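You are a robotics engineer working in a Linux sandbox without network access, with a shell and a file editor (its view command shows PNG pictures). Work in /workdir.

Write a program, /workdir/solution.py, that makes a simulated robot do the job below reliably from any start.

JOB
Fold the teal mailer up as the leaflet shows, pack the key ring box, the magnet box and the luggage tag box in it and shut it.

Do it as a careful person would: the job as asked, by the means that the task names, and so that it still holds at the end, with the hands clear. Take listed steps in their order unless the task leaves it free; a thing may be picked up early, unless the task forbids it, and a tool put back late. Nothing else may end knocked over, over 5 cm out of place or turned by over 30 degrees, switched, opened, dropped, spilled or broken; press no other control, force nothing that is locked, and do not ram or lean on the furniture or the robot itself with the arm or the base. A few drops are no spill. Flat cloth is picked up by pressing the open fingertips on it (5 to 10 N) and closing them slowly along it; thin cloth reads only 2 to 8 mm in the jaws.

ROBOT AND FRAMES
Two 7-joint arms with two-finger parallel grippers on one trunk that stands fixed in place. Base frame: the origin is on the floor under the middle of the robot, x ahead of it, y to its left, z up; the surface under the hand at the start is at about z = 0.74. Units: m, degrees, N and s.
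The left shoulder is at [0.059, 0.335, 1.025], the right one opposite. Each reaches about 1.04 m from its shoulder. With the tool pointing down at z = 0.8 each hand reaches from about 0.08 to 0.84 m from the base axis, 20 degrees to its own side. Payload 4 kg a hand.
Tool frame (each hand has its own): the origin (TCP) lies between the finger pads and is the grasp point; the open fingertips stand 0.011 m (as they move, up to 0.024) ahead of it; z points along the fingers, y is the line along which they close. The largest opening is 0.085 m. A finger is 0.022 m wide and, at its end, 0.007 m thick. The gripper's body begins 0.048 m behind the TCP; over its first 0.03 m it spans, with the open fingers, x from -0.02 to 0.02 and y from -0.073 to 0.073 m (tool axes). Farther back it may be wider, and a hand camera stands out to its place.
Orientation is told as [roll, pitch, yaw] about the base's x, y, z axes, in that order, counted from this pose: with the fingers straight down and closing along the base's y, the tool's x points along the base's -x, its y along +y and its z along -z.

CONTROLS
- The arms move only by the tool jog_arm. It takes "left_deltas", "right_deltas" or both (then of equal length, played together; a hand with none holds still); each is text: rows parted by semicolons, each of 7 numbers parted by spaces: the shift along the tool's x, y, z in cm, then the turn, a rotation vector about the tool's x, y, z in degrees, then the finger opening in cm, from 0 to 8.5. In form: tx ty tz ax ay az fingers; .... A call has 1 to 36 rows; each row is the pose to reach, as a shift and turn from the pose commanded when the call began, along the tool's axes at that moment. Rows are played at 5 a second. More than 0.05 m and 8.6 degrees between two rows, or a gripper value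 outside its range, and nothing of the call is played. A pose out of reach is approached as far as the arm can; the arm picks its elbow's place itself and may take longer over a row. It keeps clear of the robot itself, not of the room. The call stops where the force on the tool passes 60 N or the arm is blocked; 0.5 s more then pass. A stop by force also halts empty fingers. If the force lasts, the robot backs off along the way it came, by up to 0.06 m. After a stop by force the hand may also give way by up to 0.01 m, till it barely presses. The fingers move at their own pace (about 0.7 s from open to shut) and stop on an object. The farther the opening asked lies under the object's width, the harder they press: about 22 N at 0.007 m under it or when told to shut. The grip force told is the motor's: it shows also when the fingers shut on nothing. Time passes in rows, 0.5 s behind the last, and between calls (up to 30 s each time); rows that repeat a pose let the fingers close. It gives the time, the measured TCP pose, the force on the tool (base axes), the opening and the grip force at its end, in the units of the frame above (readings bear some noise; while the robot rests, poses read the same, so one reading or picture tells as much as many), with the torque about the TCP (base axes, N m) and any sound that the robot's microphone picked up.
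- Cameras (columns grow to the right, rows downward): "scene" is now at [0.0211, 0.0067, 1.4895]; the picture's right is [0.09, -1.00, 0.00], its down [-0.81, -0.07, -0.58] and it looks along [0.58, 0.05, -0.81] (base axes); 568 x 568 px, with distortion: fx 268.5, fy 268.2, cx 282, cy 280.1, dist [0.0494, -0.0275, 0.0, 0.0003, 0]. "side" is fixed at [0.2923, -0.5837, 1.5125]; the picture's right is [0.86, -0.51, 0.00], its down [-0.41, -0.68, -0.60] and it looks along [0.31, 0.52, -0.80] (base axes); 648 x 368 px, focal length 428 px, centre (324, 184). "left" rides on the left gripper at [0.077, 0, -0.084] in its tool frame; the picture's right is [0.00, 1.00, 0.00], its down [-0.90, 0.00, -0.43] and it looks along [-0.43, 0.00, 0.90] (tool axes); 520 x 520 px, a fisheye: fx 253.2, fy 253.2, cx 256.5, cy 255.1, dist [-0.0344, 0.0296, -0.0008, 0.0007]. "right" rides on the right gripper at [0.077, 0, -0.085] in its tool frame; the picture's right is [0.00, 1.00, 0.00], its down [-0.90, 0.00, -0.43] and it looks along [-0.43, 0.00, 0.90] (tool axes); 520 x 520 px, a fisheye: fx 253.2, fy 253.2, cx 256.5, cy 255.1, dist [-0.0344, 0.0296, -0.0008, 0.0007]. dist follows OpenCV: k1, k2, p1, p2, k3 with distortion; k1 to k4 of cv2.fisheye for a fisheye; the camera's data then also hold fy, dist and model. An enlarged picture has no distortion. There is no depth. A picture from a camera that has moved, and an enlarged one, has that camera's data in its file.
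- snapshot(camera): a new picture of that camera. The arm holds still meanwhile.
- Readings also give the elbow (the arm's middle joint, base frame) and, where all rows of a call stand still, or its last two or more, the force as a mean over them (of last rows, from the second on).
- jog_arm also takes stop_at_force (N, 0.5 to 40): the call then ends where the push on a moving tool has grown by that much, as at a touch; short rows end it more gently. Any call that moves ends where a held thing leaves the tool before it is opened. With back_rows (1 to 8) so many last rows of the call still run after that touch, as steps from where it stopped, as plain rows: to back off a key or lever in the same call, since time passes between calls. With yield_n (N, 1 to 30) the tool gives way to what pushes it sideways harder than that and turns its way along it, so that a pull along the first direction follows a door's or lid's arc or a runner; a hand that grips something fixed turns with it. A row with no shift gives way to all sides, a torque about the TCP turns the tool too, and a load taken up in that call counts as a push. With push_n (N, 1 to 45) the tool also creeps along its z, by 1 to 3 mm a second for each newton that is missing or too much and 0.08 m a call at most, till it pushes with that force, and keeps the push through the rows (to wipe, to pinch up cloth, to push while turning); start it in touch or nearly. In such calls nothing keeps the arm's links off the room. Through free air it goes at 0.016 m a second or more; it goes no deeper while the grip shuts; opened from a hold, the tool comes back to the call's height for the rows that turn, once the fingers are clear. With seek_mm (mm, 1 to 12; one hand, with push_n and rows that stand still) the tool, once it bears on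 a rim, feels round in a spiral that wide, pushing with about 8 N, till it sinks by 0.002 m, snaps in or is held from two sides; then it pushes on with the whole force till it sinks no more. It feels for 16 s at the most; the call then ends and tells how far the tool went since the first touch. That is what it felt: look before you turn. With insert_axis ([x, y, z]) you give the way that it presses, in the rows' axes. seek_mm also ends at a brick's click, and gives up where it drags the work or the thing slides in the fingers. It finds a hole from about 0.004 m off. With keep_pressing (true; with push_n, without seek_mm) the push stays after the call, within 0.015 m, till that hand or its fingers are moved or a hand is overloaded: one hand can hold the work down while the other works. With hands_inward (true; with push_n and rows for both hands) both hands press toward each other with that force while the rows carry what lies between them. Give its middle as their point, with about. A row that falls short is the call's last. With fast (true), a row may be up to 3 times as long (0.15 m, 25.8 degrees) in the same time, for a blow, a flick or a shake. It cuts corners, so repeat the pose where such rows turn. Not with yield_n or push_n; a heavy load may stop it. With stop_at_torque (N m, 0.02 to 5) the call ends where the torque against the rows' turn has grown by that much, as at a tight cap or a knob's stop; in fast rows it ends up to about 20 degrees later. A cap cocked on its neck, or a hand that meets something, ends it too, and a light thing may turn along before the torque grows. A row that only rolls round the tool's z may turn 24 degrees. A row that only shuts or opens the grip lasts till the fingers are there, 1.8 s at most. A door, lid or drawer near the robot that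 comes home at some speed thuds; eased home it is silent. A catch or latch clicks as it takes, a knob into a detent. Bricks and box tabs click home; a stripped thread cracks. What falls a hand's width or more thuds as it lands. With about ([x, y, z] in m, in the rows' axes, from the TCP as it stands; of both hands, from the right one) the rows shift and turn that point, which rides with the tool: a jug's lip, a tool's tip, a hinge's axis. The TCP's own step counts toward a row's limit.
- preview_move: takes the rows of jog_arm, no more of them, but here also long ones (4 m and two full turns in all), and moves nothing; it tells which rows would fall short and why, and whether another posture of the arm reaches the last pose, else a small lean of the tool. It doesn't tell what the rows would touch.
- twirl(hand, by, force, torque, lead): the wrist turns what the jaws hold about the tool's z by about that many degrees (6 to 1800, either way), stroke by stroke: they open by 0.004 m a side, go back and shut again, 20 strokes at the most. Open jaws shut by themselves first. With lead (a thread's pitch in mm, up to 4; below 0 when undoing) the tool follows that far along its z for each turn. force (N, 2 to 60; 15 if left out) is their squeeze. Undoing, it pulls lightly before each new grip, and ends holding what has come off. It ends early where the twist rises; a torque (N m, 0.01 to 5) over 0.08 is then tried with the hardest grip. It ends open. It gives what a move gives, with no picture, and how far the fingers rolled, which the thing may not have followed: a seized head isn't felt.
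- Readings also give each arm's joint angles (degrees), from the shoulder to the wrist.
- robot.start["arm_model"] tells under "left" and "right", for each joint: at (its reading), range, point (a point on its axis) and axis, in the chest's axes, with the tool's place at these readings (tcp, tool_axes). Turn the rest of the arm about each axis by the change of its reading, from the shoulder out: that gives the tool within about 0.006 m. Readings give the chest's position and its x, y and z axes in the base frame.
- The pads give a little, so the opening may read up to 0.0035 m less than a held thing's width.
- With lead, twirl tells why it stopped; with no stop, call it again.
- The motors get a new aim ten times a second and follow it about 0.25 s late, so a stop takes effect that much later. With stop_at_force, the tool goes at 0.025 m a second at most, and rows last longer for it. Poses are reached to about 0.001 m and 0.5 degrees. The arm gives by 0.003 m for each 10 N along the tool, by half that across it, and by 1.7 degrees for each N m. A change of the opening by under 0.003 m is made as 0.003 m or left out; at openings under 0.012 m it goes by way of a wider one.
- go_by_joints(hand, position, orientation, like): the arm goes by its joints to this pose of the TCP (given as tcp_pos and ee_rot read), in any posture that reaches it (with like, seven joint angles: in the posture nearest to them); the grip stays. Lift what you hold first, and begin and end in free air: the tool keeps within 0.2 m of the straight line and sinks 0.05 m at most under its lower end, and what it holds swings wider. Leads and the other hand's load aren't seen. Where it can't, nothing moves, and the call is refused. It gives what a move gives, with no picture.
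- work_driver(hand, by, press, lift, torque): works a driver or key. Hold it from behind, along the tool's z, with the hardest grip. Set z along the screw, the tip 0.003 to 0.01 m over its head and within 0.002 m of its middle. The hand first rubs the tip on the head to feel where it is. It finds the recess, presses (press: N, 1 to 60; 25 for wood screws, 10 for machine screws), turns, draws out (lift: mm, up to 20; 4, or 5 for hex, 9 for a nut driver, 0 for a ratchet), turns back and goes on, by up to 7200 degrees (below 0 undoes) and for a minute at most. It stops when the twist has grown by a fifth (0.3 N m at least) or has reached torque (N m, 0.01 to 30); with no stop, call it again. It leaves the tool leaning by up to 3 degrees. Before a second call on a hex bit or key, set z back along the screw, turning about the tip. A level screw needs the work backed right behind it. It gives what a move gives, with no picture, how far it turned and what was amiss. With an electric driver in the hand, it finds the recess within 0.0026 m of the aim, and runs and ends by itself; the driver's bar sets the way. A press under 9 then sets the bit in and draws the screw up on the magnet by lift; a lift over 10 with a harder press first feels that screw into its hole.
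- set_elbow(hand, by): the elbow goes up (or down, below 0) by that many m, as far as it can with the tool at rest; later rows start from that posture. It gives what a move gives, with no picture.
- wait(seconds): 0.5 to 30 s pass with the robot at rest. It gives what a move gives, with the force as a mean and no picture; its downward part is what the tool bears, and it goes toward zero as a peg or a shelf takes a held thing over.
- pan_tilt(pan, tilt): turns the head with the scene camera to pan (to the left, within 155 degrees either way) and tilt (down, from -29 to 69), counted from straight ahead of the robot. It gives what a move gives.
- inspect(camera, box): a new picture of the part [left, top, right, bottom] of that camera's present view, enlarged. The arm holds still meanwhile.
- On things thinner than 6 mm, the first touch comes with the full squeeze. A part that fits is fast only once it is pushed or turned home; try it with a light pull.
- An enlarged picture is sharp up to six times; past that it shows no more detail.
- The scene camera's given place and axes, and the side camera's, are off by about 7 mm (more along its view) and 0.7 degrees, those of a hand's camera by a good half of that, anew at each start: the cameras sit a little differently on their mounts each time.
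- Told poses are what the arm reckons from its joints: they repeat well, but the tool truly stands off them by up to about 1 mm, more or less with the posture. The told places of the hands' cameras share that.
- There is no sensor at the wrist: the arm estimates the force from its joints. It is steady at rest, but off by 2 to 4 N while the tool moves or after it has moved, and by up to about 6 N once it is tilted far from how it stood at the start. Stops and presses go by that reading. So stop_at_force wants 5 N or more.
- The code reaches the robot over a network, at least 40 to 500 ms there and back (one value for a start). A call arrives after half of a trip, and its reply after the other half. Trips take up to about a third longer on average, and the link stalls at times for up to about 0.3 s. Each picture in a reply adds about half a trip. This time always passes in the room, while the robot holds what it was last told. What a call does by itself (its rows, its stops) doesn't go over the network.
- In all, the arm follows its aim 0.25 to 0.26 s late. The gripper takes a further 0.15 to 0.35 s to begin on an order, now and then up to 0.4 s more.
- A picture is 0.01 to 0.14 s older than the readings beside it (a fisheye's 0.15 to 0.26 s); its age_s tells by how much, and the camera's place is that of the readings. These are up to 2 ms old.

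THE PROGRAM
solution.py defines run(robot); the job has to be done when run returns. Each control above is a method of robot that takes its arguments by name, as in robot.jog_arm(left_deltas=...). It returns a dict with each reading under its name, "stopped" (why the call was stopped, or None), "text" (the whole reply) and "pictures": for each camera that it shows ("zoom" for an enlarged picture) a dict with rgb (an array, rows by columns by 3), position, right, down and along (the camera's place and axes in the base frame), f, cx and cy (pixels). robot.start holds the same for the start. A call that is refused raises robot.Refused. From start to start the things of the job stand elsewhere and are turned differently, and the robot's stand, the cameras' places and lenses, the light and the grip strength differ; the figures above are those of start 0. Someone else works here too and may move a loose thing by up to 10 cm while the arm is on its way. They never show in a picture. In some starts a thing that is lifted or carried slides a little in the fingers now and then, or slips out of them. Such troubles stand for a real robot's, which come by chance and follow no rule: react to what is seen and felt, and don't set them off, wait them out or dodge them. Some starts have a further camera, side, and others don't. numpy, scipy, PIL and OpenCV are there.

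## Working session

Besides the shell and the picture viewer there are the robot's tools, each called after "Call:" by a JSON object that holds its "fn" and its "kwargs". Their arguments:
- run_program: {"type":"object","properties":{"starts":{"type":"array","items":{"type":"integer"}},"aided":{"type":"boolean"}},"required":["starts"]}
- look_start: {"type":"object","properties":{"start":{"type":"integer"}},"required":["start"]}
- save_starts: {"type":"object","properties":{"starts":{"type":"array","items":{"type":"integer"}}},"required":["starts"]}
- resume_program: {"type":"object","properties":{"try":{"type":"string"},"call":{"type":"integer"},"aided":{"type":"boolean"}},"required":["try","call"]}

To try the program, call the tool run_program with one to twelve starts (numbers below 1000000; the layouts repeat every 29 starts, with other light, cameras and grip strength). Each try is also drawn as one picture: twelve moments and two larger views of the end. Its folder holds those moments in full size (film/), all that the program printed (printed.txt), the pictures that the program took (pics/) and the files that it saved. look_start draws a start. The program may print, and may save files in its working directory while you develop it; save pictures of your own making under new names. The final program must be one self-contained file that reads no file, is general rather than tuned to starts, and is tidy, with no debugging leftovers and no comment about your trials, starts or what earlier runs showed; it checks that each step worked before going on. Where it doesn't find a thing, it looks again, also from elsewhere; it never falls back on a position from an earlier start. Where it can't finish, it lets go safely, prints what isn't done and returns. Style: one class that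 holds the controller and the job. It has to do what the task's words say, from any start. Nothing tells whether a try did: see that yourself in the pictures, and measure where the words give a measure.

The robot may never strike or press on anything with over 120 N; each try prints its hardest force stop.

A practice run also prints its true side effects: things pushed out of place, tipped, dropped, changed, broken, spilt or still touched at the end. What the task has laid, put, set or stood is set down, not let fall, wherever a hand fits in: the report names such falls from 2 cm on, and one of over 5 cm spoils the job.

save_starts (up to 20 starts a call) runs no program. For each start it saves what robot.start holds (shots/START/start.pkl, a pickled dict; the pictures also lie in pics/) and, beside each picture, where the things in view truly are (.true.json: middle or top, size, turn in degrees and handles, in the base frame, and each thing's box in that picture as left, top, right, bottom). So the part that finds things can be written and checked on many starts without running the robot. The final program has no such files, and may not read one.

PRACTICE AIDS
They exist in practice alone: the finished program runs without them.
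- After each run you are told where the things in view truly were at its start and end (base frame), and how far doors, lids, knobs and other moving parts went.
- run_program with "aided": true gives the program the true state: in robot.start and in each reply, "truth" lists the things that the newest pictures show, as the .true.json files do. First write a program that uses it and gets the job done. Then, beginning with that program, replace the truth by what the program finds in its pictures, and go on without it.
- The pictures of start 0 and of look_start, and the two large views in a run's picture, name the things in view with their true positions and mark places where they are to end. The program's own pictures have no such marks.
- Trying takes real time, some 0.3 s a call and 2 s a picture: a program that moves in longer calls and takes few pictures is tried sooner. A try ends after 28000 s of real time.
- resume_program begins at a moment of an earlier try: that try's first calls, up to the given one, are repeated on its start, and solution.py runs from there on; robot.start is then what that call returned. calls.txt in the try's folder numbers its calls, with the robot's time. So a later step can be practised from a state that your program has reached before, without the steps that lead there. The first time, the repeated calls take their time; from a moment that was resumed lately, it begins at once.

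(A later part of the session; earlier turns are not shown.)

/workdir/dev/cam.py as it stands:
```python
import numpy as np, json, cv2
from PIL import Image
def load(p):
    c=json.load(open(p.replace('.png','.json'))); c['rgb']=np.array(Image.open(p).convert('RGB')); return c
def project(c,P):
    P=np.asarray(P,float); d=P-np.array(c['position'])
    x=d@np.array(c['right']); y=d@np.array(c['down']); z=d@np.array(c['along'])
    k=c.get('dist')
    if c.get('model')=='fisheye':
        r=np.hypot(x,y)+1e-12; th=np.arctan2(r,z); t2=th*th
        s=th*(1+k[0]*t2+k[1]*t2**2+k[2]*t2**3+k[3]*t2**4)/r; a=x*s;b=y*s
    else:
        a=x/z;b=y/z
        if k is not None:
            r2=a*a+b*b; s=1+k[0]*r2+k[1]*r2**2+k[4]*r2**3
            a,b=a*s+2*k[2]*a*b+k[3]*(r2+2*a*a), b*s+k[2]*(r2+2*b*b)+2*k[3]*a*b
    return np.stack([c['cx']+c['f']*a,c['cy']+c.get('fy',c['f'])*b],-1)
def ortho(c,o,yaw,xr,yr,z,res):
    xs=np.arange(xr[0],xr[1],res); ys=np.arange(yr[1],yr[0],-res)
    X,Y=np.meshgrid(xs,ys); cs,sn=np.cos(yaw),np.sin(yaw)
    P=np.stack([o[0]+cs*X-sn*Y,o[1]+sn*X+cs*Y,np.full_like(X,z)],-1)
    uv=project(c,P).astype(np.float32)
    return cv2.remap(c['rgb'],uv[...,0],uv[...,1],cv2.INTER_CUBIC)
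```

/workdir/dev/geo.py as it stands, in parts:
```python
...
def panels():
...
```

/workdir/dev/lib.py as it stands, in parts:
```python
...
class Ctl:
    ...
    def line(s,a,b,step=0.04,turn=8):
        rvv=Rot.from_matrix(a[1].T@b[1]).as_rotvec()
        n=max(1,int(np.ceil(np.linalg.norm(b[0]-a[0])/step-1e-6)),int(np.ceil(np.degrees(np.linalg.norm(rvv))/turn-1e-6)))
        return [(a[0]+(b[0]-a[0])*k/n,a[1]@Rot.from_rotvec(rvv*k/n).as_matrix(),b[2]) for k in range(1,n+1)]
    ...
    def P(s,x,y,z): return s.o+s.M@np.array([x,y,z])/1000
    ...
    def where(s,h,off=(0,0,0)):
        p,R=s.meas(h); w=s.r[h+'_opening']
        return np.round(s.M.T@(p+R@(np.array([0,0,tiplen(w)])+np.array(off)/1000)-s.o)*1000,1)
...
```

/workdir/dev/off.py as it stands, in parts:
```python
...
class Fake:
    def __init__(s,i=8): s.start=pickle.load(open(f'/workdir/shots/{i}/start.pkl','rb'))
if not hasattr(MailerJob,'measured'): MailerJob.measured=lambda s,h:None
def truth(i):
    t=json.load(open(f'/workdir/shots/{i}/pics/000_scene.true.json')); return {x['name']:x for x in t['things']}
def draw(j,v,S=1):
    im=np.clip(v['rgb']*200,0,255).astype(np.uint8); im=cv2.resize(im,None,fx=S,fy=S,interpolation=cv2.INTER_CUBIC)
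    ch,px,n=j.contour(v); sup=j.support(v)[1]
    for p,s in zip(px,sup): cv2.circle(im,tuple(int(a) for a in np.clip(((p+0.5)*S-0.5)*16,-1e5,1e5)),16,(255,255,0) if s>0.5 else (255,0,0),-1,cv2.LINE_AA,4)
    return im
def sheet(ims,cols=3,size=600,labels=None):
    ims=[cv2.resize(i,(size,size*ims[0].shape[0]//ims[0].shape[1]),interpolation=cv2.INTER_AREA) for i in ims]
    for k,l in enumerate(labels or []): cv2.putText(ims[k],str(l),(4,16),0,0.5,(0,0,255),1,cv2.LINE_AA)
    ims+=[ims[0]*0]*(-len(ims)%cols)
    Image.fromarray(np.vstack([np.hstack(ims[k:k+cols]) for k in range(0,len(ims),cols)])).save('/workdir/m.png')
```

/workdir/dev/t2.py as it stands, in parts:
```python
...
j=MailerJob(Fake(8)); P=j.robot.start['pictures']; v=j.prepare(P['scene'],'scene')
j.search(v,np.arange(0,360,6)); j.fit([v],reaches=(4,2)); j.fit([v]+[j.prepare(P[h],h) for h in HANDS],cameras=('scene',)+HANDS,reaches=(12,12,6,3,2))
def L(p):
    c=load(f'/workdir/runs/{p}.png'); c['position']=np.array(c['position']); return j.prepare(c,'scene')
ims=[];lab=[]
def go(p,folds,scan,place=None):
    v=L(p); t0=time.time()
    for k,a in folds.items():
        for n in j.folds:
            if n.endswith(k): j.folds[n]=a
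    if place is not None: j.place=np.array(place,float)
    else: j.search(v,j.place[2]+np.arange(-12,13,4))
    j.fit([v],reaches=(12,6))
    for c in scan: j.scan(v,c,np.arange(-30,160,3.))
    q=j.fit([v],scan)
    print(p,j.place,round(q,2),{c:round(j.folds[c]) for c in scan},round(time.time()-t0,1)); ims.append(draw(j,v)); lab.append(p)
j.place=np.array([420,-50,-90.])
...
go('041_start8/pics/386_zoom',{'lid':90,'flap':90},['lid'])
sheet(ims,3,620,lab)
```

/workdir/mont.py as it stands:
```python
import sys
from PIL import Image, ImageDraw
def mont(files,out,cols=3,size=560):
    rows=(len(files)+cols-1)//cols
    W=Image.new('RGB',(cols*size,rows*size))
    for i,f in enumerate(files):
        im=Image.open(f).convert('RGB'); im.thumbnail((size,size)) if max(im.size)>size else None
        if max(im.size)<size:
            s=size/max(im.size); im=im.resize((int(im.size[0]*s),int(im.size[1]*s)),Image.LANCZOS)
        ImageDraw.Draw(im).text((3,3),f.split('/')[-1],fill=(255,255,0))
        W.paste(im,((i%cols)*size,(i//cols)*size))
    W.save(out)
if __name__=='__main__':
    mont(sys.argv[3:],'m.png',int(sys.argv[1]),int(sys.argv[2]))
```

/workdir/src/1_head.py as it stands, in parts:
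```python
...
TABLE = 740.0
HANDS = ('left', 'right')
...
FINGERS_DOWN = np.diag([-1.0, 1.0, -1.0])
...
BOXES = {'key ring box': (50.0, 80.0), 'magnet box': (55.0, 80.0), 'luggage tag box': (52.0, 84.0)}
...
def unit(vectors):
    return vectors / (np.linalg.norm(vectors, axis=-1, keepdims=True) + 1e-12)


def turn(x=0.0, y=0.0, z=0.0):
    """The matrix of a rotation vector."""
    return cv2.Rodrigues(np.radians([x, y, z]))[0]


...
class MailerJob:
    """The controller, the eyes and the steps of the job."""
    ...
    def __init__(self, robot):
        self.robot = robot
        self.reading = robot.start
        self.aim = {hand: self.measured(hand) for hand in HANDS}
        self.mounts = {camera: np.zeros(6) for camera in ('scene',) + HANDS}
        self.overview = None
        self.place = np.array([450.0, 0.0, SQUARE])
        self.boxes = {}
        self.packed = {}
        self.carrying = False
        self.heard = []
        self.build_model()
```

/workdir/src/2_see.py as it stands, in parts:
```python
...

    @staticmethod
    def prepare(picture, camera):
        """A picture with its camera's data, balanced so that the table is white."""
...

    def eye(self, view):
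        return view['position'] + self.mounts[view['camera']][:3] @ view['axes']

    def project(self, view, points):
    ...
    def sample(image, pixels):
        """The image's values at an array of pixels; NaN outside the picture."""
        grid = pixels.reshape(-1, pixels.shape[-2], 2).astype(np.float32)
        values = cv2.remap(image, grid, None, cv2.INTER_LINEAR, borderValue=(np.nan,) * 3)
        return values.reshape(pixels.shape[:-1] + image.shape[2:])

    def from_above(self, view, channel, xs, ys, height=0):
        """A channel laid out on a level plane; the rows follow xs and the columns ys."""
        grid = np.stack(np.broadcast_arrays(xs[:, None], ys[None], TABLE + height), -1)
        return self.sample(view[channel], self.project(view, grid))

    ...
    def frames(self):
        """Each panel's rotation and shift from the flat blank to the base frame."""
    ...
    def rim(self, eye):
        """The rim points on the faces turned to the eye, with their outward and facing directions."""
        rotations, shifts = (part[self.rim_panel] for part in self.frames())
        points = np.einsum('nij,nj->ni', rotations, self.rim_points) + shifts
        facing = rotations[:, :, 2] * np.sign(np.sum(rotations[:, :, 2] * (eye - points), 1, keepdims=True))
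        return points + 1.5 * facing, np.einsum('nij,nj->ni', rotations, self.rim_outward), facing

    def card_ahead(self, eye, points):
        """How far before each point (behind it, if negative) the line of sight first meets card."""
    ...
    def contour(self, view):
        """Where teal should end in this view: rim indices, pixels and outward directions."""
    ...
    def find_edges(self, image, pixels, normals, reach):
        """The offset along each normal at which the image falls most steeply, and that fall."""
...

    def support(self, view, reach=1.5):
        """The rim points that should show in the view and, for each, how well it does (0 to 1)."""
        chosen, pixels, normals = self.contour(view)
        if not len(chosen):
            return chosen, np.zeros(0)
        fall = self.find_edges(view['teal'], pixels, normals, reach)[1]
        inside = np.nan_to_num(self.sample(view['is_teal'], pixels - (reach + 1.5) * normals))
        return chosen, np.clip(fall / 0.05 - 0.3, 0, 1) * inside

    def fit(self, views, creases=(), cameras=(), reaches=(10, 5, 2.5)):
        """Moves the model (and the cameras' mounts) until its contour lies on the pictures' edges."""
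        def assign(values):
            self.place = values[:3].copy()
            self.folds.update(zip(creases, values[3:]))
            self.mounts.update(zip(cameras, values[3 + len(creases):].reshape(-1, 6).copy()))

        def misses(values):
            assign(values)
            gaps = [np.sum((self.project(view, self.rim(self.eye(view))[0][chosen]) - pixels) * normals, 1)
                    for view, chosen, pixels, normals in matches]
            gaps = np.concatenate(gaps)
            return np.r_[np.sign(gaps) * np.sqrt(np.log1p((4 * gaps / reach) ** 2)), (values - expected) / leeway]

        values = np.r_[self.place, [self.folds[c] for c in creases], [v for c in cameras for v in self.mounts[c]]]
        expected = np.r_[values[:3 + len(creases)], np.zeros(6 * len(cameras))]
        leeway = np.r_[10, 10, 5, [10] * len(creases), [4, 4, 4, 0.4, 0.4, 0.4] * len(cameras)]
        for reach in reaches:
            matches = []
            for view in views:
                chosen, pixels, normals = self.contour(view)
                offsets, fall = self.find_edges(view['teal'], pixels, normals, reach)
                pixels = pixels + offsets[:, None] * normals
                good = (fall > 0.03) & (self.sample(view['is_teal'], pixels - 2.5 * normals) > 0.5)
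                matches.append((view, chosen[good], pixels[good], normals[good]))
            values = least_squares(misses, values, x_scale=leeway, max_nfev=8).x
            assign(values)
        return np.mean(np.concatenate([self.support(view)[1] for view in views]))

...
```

View /workdir/m.png

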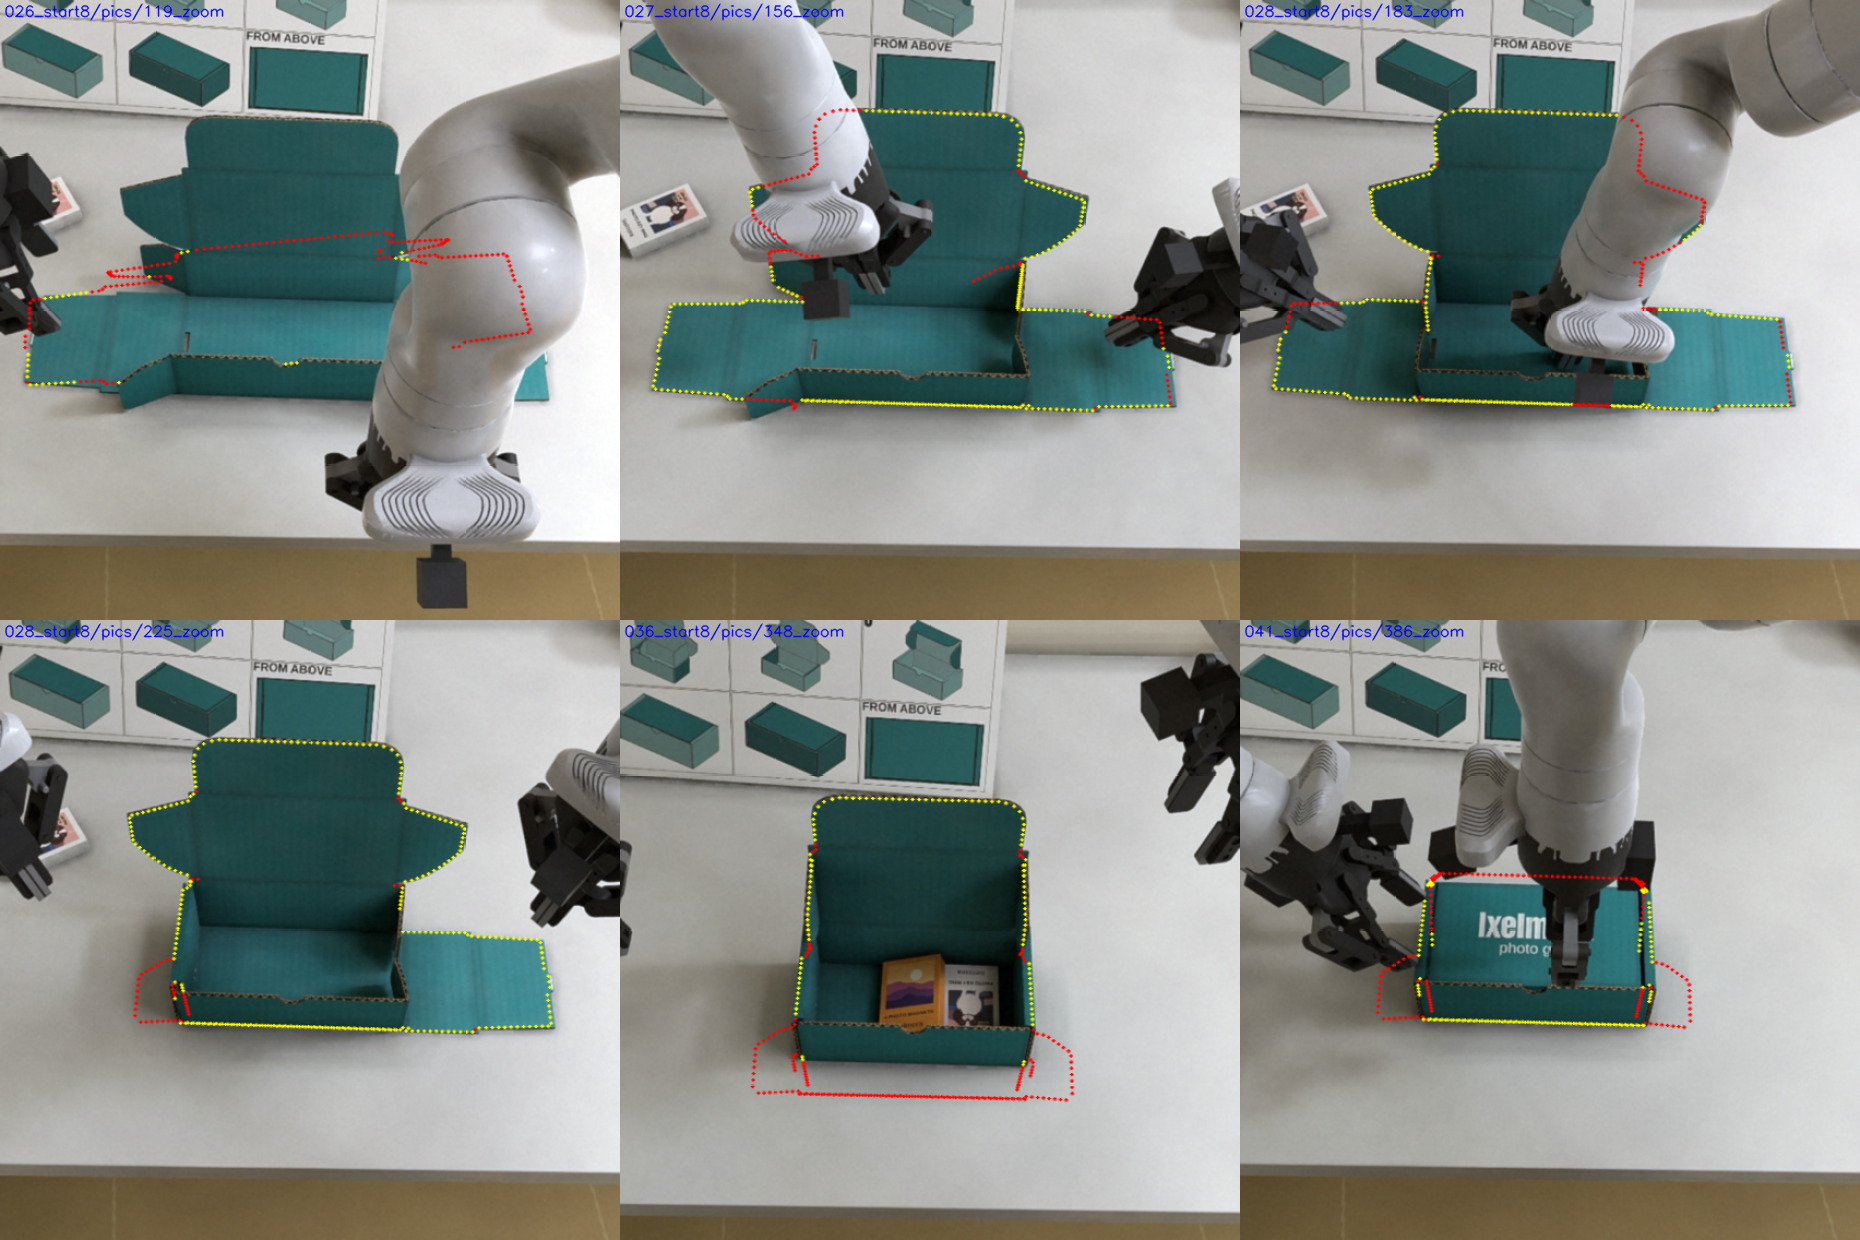

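```bash
cd /workdir; python3 - <<'E'
import re
s=open('src/2_see.py').read()
a=s.index("    @staticmethod\n    def prepare"); b=s.index("    def eye(")
s=s[:a]+'''    def prepare(self, picture, camera):
        """A picture with its camera's data and the channels that the eyes work on.

        'rgb' is balanced so that the table is white. 'evidence' is 1 on faces of the card, -1 off them
        and 0 where an arm or the leaflet's teal print leaves it open.
        """
        rgb = picture['rgb'].astype(np.float32)
        brightness = rgb[::4, ::4].sum(2)
        rgb /= np.median(rgb[::4, ::4][brightness >= np.percentile(brightness, 60)], axis=0)
        rgb = cv2.GaussianBlur(rgb, (0, 0), 0.7)
        teal = (rgb[..., 1] + rgb[..., 2]) / 2 - rgb[..., 0]
        is_teal = rgb[..., 1:].min(2) > 1.35 * rgb[..., 0] + 0.01
        view = dict(picture, camera=camera, rgb=rgb, teal=teal, is_teal=np.float32(is_teal),
                    position=1000 * np.array(picture['position']),
                    axes=np.array([picture['right'], picture['down'], picture['along']]))
        arms, prints = np.zeros((2, *teal.shape), np.uint8)
        if camera == 'scene':
            balls = self.arm_balls()
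            depths = np.maximum((balls[:, :3] - view['position']) @ view['axes'][2], 50)
            for pixel, radius in zip(self.project(view, balls[:, :3]), 1.1 * view['f'] * balls[:, 3] / depths):
                cv2.circle(arms, [int(v) for v in pixel], int(radius), 1, -1)
            for outline in self.prints:
                cv2.fillPoly(prints, [np.int32(self.project(view, outline))], 1)
        unbroken = teal / np.maximum(cv2.morphologyEx(teal, cv2.MORPH_CLOSE, np.ones((7, 7), np.uint8)), 0.01)
        evidence = np.where(is_teal, np.clip((unbroken - 0.65) / 0.2, -1, 1), -1)
        evidence[np.where(evidence > 0, prints, arms) > 0] = 0
        return dict(view, evidence=np.float32(evidence), arms=np.float32(arms))

    def arm_balls(self):
        """Balls (middle and radius) that cover both forearms and hands."""
        balls = []
        for hand in HANDS:
            place, axes, opening = self.measured(hand)
            tool = [(0, 0, z, 46) for z in range(-90, -320, -20)] + [(80, 0, -103, 28), (-42, 0, -104, 28)]
            for sign in (-1, 1):
                tool += [(55, 25 * sign, -157, 32), (0, 42 * sign, -70, 32), (0, sign * (opening / 2 + 14), -35, 27),
                         (0, sign * (opening / 2 + 5), -8, 18), (0, sign * (opening / 2 + 3), 12, 15)]
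            balls += [(*(place + axes @ ball[:3]), ball[3]) for ball in tool]
            elbow = 1000 * np.array(self.reading[hand + '_elbow'])
            balls += [(*middle, 55) for middle in np.linspace(place - 310 * axes[:, 2], elbow, 14)]
        return np.array(balls)

'''+s[b:]
a=s.index("    def support(")
b=s.index("    def fit(")
s=s[:a]+s[b:]
a=s.index("        return np.mean(np.concatenate([self.support")
s=s[:a]+'''
    def outlines(self):
        return [np.c_[outline, np.full(len(outline), 1.5)] @ rotation.T + shift
                for (_, _, _, outline), rotation, shift in zip(self.panels.values(), *self.frames())]

    def drawn(self, view):
        """The pixels that the card's faces should fill; its cut edges are left out."""
        mask, eye = np.zeros(view['teal'].shape, np.uint8), self.eye(view)
        for corners in self.outlines():
            cv2.fillPoly(mask, [np.int32(16 * self.project(view, corners))], 1, shift=4)
        points, outward, facing = self.rim(eye)
        cut = self.rim_is_cut & (np.sum(unit(eye - points) * outward, 1) > 0.35)
        cut &= self.card_ahead(eye, points - 1.5 * facing) < 3
        along = 3 * np.cross(outward, facing)
        strips = np.stack([points - along, points + along, points + along - 2 * facing, points - along - 2 * facing], 1)
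        for strip in np.int32(16 * self.project(view, strips[cut] - 0.5 * facing[cut, None])):
            cv2.fillConvexPoly(mask, strip, 0, shift=4)
        return mask > 0

    def agreement(self, view):
        """The share of the model's contour, where no arm hides it, that lies on an edge of the teal."""
        _, pixels, normals = self.contour(view)
        fall = self.find_edges(view['teal'], pixels, normals, 2)[1]
        on_edge = (fall > 0.03) & (self.sample(view['is_teal'], pixels - 3.5 * normals) > 0.5)
        return on_edge.sum() / max(np.sum(on_edge | (self.sample(view['arms'], pixels) < 0.5)), 40)

    def scan(self, view, crease, angles):
        """Sets a crease to the angle that the view bears out best."""
        scores = []
        for angle in angles:
            self.folds[crease] = angle
            scores.append(view['evidence'][self.drawn(view)].sum())
        self.folds[crease] = float(angles[np.argmax(scores)])

    def search(self, view, yaws, cell=4):
        """Sets the model to the place on the table where its shape covers the teal best."""
        xs, ys = np.arange(-100.0, 1150, cell), np.arange(-900.0, 900, cell)
        evidence = np.nan_to_num(self.from_above(view, 'evidence', xs, ys))
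        eye, best, size = self.eye(view), (-np.inf, self.place), 800 // cell + 1
        for yaw in yaws:
            self.place = np.r_[self.place[:2], yaw]
            shape = np.zeros((size, size), np.float32)
            for corners in self.outlines():
                shadow = eye + (corners - eye) * (TABLE - eye[2]) / (corners[:, 2:] - eye[2])
                cv2.fillPoly(shape, [np.int32(np.round((shadow[:, 1::-1] - self.place[1::-1]) / cell) + size // 2)], 1)
            scores = cv2.filter2D(evidence, -1, shape)
            row, column = np.unravel_index(np.argmax(scores), scores.shape)
            if scores[row, column] > best[0]:
                best = scores[row, column], np.array([xs[row], ys[column], yaw])
        self.place = best[1]
'''
open('src/2_see.py','w').write(s)
h=open('src/1_head.py').read().replace("        self.overview = None\n","        self.overview = None\n        self.prints = []\n")
open('src/1_head.py','w').write(h)
o=open('dev/off.py').read()
o=o.replace("MailerJob.measured=lambda s,h:None","MailerJob.measured=lambda s,h:(1000*np.array(s.reading[h+'_tcp_pos']),Rotation.from_euler('xyz',s.reading[h+'_ee_rot'],degrees=True).as_matrix()@FINGERS_DOWN,1000*s.reading[h+'_opening'])")
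o=o.replace("sup=j.support(v)[1]","sup=j.find_edges(v['teal'],px,n,2)[1]>0.03")
open('dev/off.py','w').write(o)
t=open('dev/t2.py').read().replace("q=j.fit([v],scan)","a0={c:round(j.folds[c]) for c in scan}; j.fit([v],scan,reaches=(4,2.5)); q=j.agreement(v)").replace("{c:round(j.folds[c]) for c in scan},round(time","{c:(a0[c],round(j.folds[c])) for c in scan},round(time").replace("def L(p):","j.arm_balls=lambda:np.array([[0,0,0,1.]])\ndef L(p):")
t=t.replace("sheet(ims,3,620,lab)","e=L('028_start8/pics/225_zoom')['evidence']; ims[-1]=np.uint8(np.dstack([e*127+128]*3)); sheet(ims,3,500,lab)")
open('dev/t2.py','w').write(t)
E
python3 dev/t2.py
```

```text
026_start8/pics/119_zoom [499.7  10.7 -84.1] 0.28 {'back wall': (72, 67), 'front wall': (39, 45), 'left back ear': (57, 61), 'left front ear': (0, -4), 'right front ear': (159, 151), 'right back ear': (-30, -45)} 1.6
027_start8/pics/156_zoom [476.3   4.1 -90.9] 0.68 {'back wall': (9, 10), 'front wall': (84, 84), 'left back ear': (102, 102), 'left front ear': (-24, -25), 'right front ear': (96, 97), 'right back ear': (90, 88)} 1.6
028_start8/pics/183_zoom [476.9  15.1 -90.8] 0.42 {'back wall': (39, 38), 'front wall': (84, 83), 'left back ear': (99, 99), 'left front ear': (129, 131), 'right front ear': (51, 42), 'right back ear': (96, 96)} 1.7
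028_start8/pics/225_zoom [477.6   3.  -91.4] 0.72 {'right outer wall': (0, 2), 'left outer wall': (90, 88), 'right front ear': (99, 101), 'lid': (54, 52)} 1.2
036_start8/pics/348_zoom [560.   -6.8 -82.9] 0.3 {'lid': (-30, -34), 'left wing': (99, 98), 'right wing': (102, 102), 'flap': (90, 92)} 1.1
041_start8/pics/386_zoom [482.1  -7.6 -90.7] 0.56 {'lid': (93, 93)} 0.4
```

View /workdir/m.png

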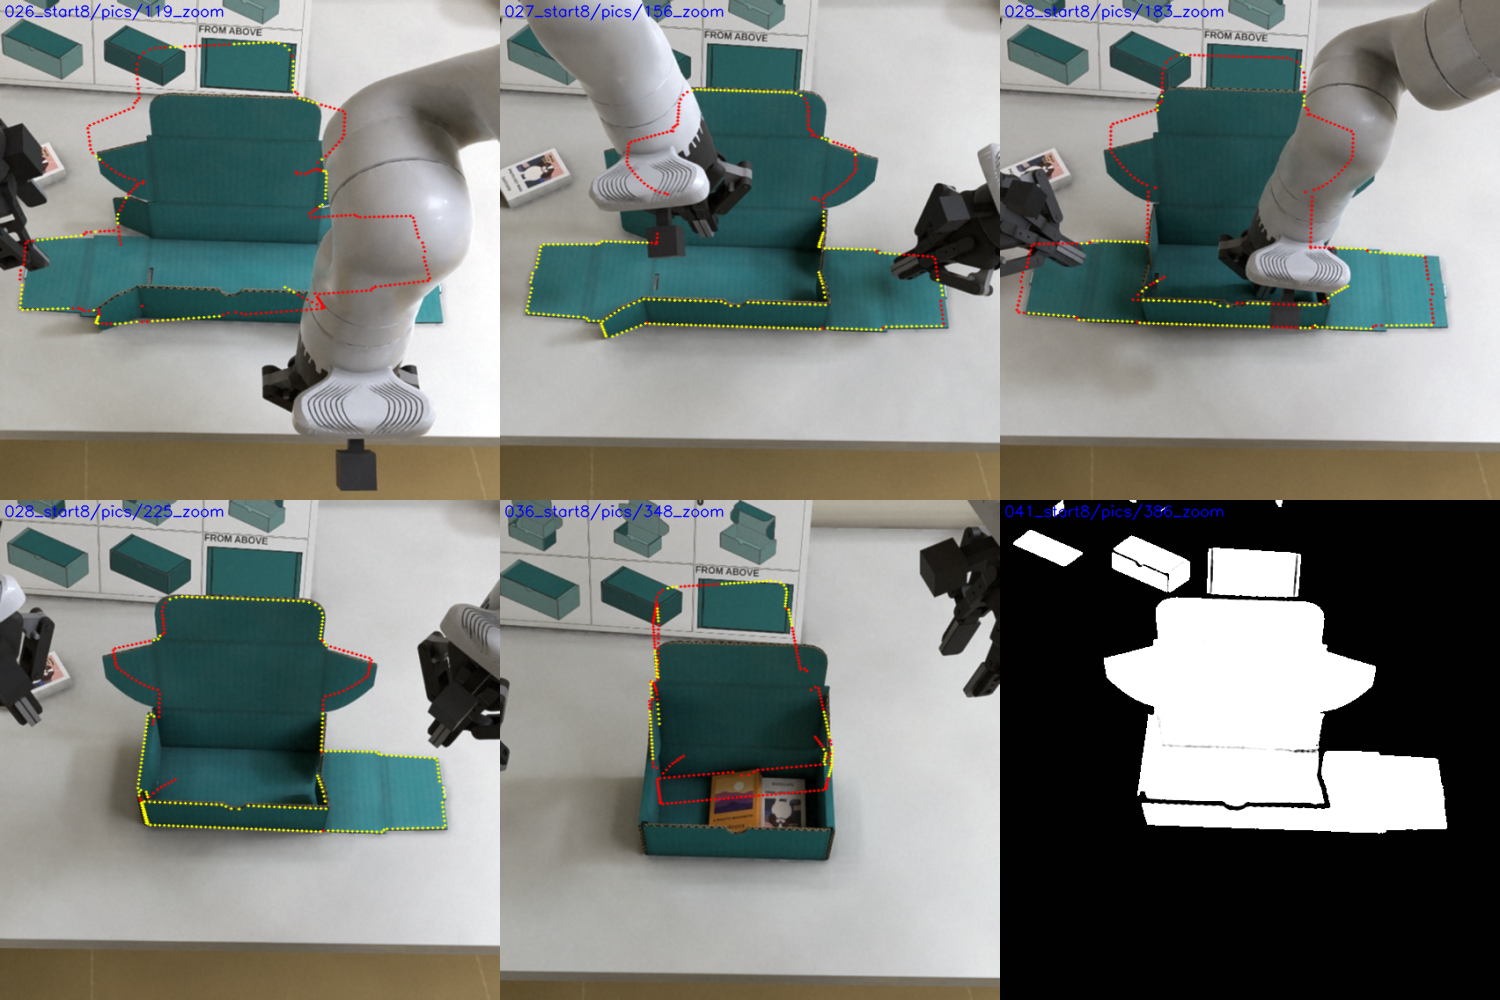

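```bash
cd /workdir; cat > dev/t3.py <<'E'
from off import *
ims=[];lab=[]
for i in (0,1,5,9,11,14):
    j=MailerJob(Fake(i)); P=j.robot.start['pictures']; T=truth(i)
    for n,h in (('key ring box','left'),('luggage tag box','left'),('magnet box','right')):
        v=j.prepare(P[h],h); t=T[n]; c=np.array(t['centre'])*1000; R=turn(z=t['yaw'])
        g=np.stack(np.meshgrid(np.arange(-70,70,.5),np.arange(70,-70,-.5)),-1); pts=np.dstack([g,np.full(g.shape[:2],8.)])@R.T+c
        ims.append(np.uint8(np.clip(np.nan_to_num(j.sample(v['rgb'],j.project(v,pts)))*190,0,255))); lab.append(f'{i} {h}')
        if n=='key ring box':
            v=j.prepare(P['scene'],'scene'); ims.append(np.uint8(np.clip(np.nan_to_num(j.sample(v['rgb'],j.project(v,pts)))*190,0,255))); lab.append(f'{i} scene')
sheet(ims,8,220,lab)
E
python3 dev/t3.py; cp m.png m1.png; python3 mont.py 3 560 runs/036_start8/pics/{280,286,300}_zoom.png
```

```text
(no output)
```

View /workdir/m1.png

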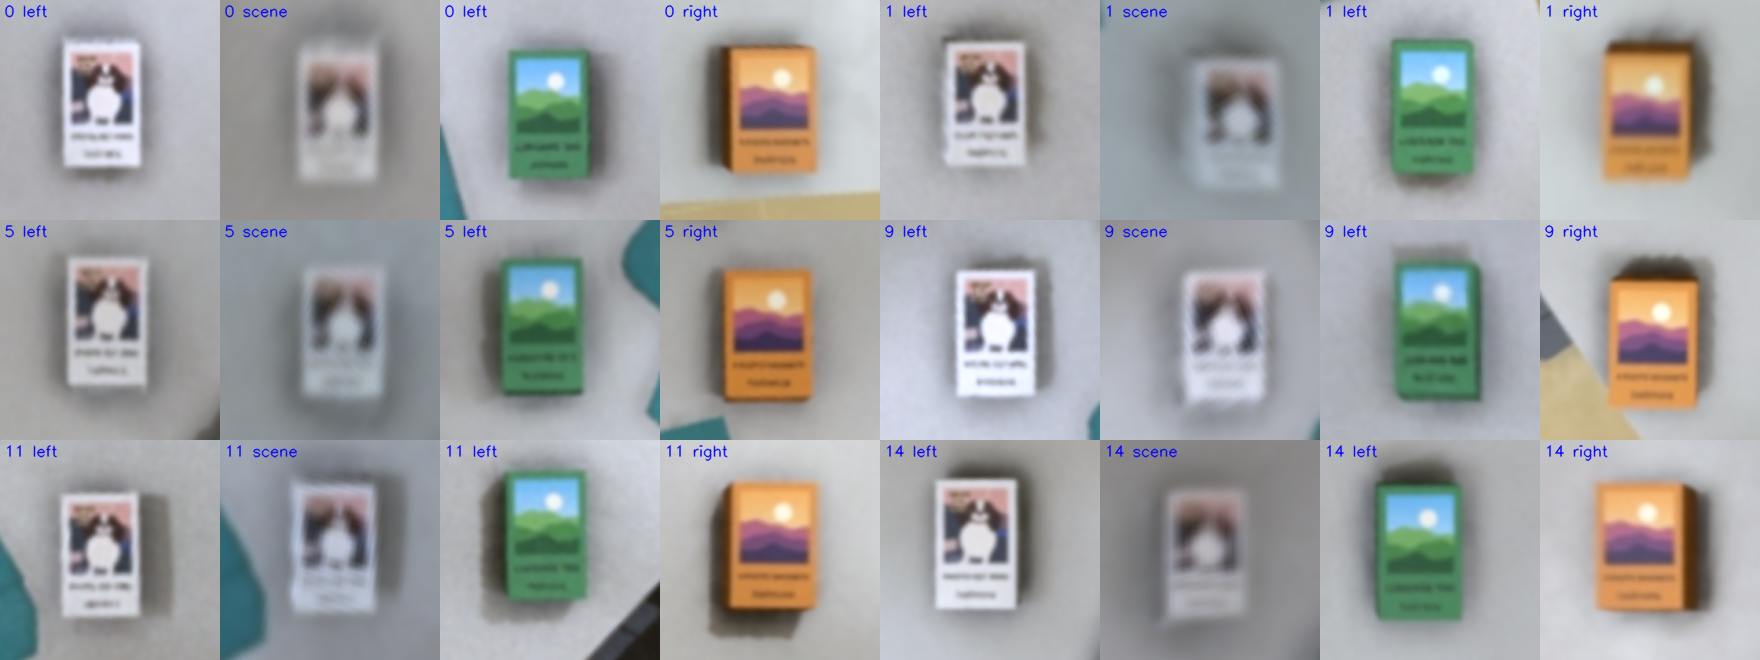

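```bash
cd /workdir; python3 - <<'E'
s=open('src/2_see.py').read()
old=s[s.index("        rgb = picture['rgb'].astype"):s.index("        arms, prints =")]
new='''        rgb = cv2.GaussianBlur(np.float32(picture['rgb']), (0, 0), 0.7)
        view = dict(picture, camera=camera, rgb=rgb, position=1000 * np.array(picture['position']),
                    axes=np.array([picture['right'], picture['down'], picture['along']]))
        if camera not in self.whites:
            patch = self.from_above(view, 'rgb', np.arange(370, 620, 10), np.arange(-450, 450, 10)).reshape(-1, 3)
            self.whites[camera] = np.median(patch[patch[:, 0] >= np.nanmedian(patch[:, 0])], axis=0)
        rgb /= self.whites[camera]
        teal = (rgb[..., 1] + rgb[..., 2]) / 2 - rgb[..., 0]
        is_teal = rgb[..., 1:].min(2) > 1.35 * rgb[..., 0] + 0.01
'''
s=s.replace(old,new).replace("return dict(view, evidence=","return dict(view, teal=teal, is_teal=np.float32(is_teal), evidence=")
open('src/2_see.py','w').write(s)
h=open('src/1_head.py').read().replace("        self.overview = None\n","        self.whites = {}\n        self.overview = None\n")
open('src/1_head.py','w').write(h)
E
cat > dev/t4.py <<'E'
from off import *
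ims=[]
for n,h in (('key ring box','left'),('luggage tag box','left'),('magnet box','right')):
    crops=[]
    for i in range(20):
        j=MailerJob(Fake(i)); P=j.robot.start['pictures']; T=truth(i)
        if n not in T: continue
        v=j.prepare(P[h],h); t=T[n]; c=np.array(t['centre'])*1000; R=turn(z=t['yaw'])
        g=np.stack(np.meshgrid(np.arange(-59.75,60,.5),np.arange(59.75,-60,-.5)),-1); pts=np.dstack([g,np.full(g.shape[:2],8.)])@R.T+c
        im=j.sample(v['rgb'],j.project(v,pts))
        if np.isfinite(im).all() and np.linalg.norm(c-v['position'])<480: crops.append(im)
    W,L=BOXES[n]; m=np.zeros((240,240),np.uint8); m[int(120-L+4):int(120+L-4),int(120-W+2):int(120+W-2)]=1
    ref=np.median(crops,0).astype(np.float32)
    for it in range(3):
        al=[];ws=[]
        for im in crops:
            w=np.eye(2,3,dtype=np.float32)
            try: cc,w=cv2.findTransformECC(ref.mean(2),im.mean(2),w,cv2.MOTION_EUCLIDEAN,(3,60,1e-5),m,9)
            except Exception: continue
            if cc>0.6: al.append(cv2.warpAffine(im,w,(240,240),flags=cv2.INTER_LINEAR|cv2.WARP_INVERSE_MAP,borderMode=cv2.BORDER_REPLICATE))
        ref=np.median(al,0).astype(np.float32)
    np.save(f'dev/label_{n[0]}.npy',ref); print(n,len(crops),len(al))
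    im=cv2.resize(np.uint8(np.clip(ref*190,0,255)),None,fx=2.5,fy=2.5,interpolation=cv2.INTER_CUBIC)
    for k in range(-60,60,10): cv2.line(im,(300+5*k,0),(300+5*k,12),(255,0,0)); cv2.line(im,(0,300+5*k),(12,300+5*k),(255,0,0))
    cv2.rectangle(im,(int(300-2.5*W),int(300-2.5*L)),(int(300+2.5*W),int(300+2.5*L)),(255,0,0)); ims.append(im)
sheet(ims,3,600)
E
python3 dev/t4.py
```

```text
key ring box 20 20
luggage tag box 17 16
magnet box 16 11
```

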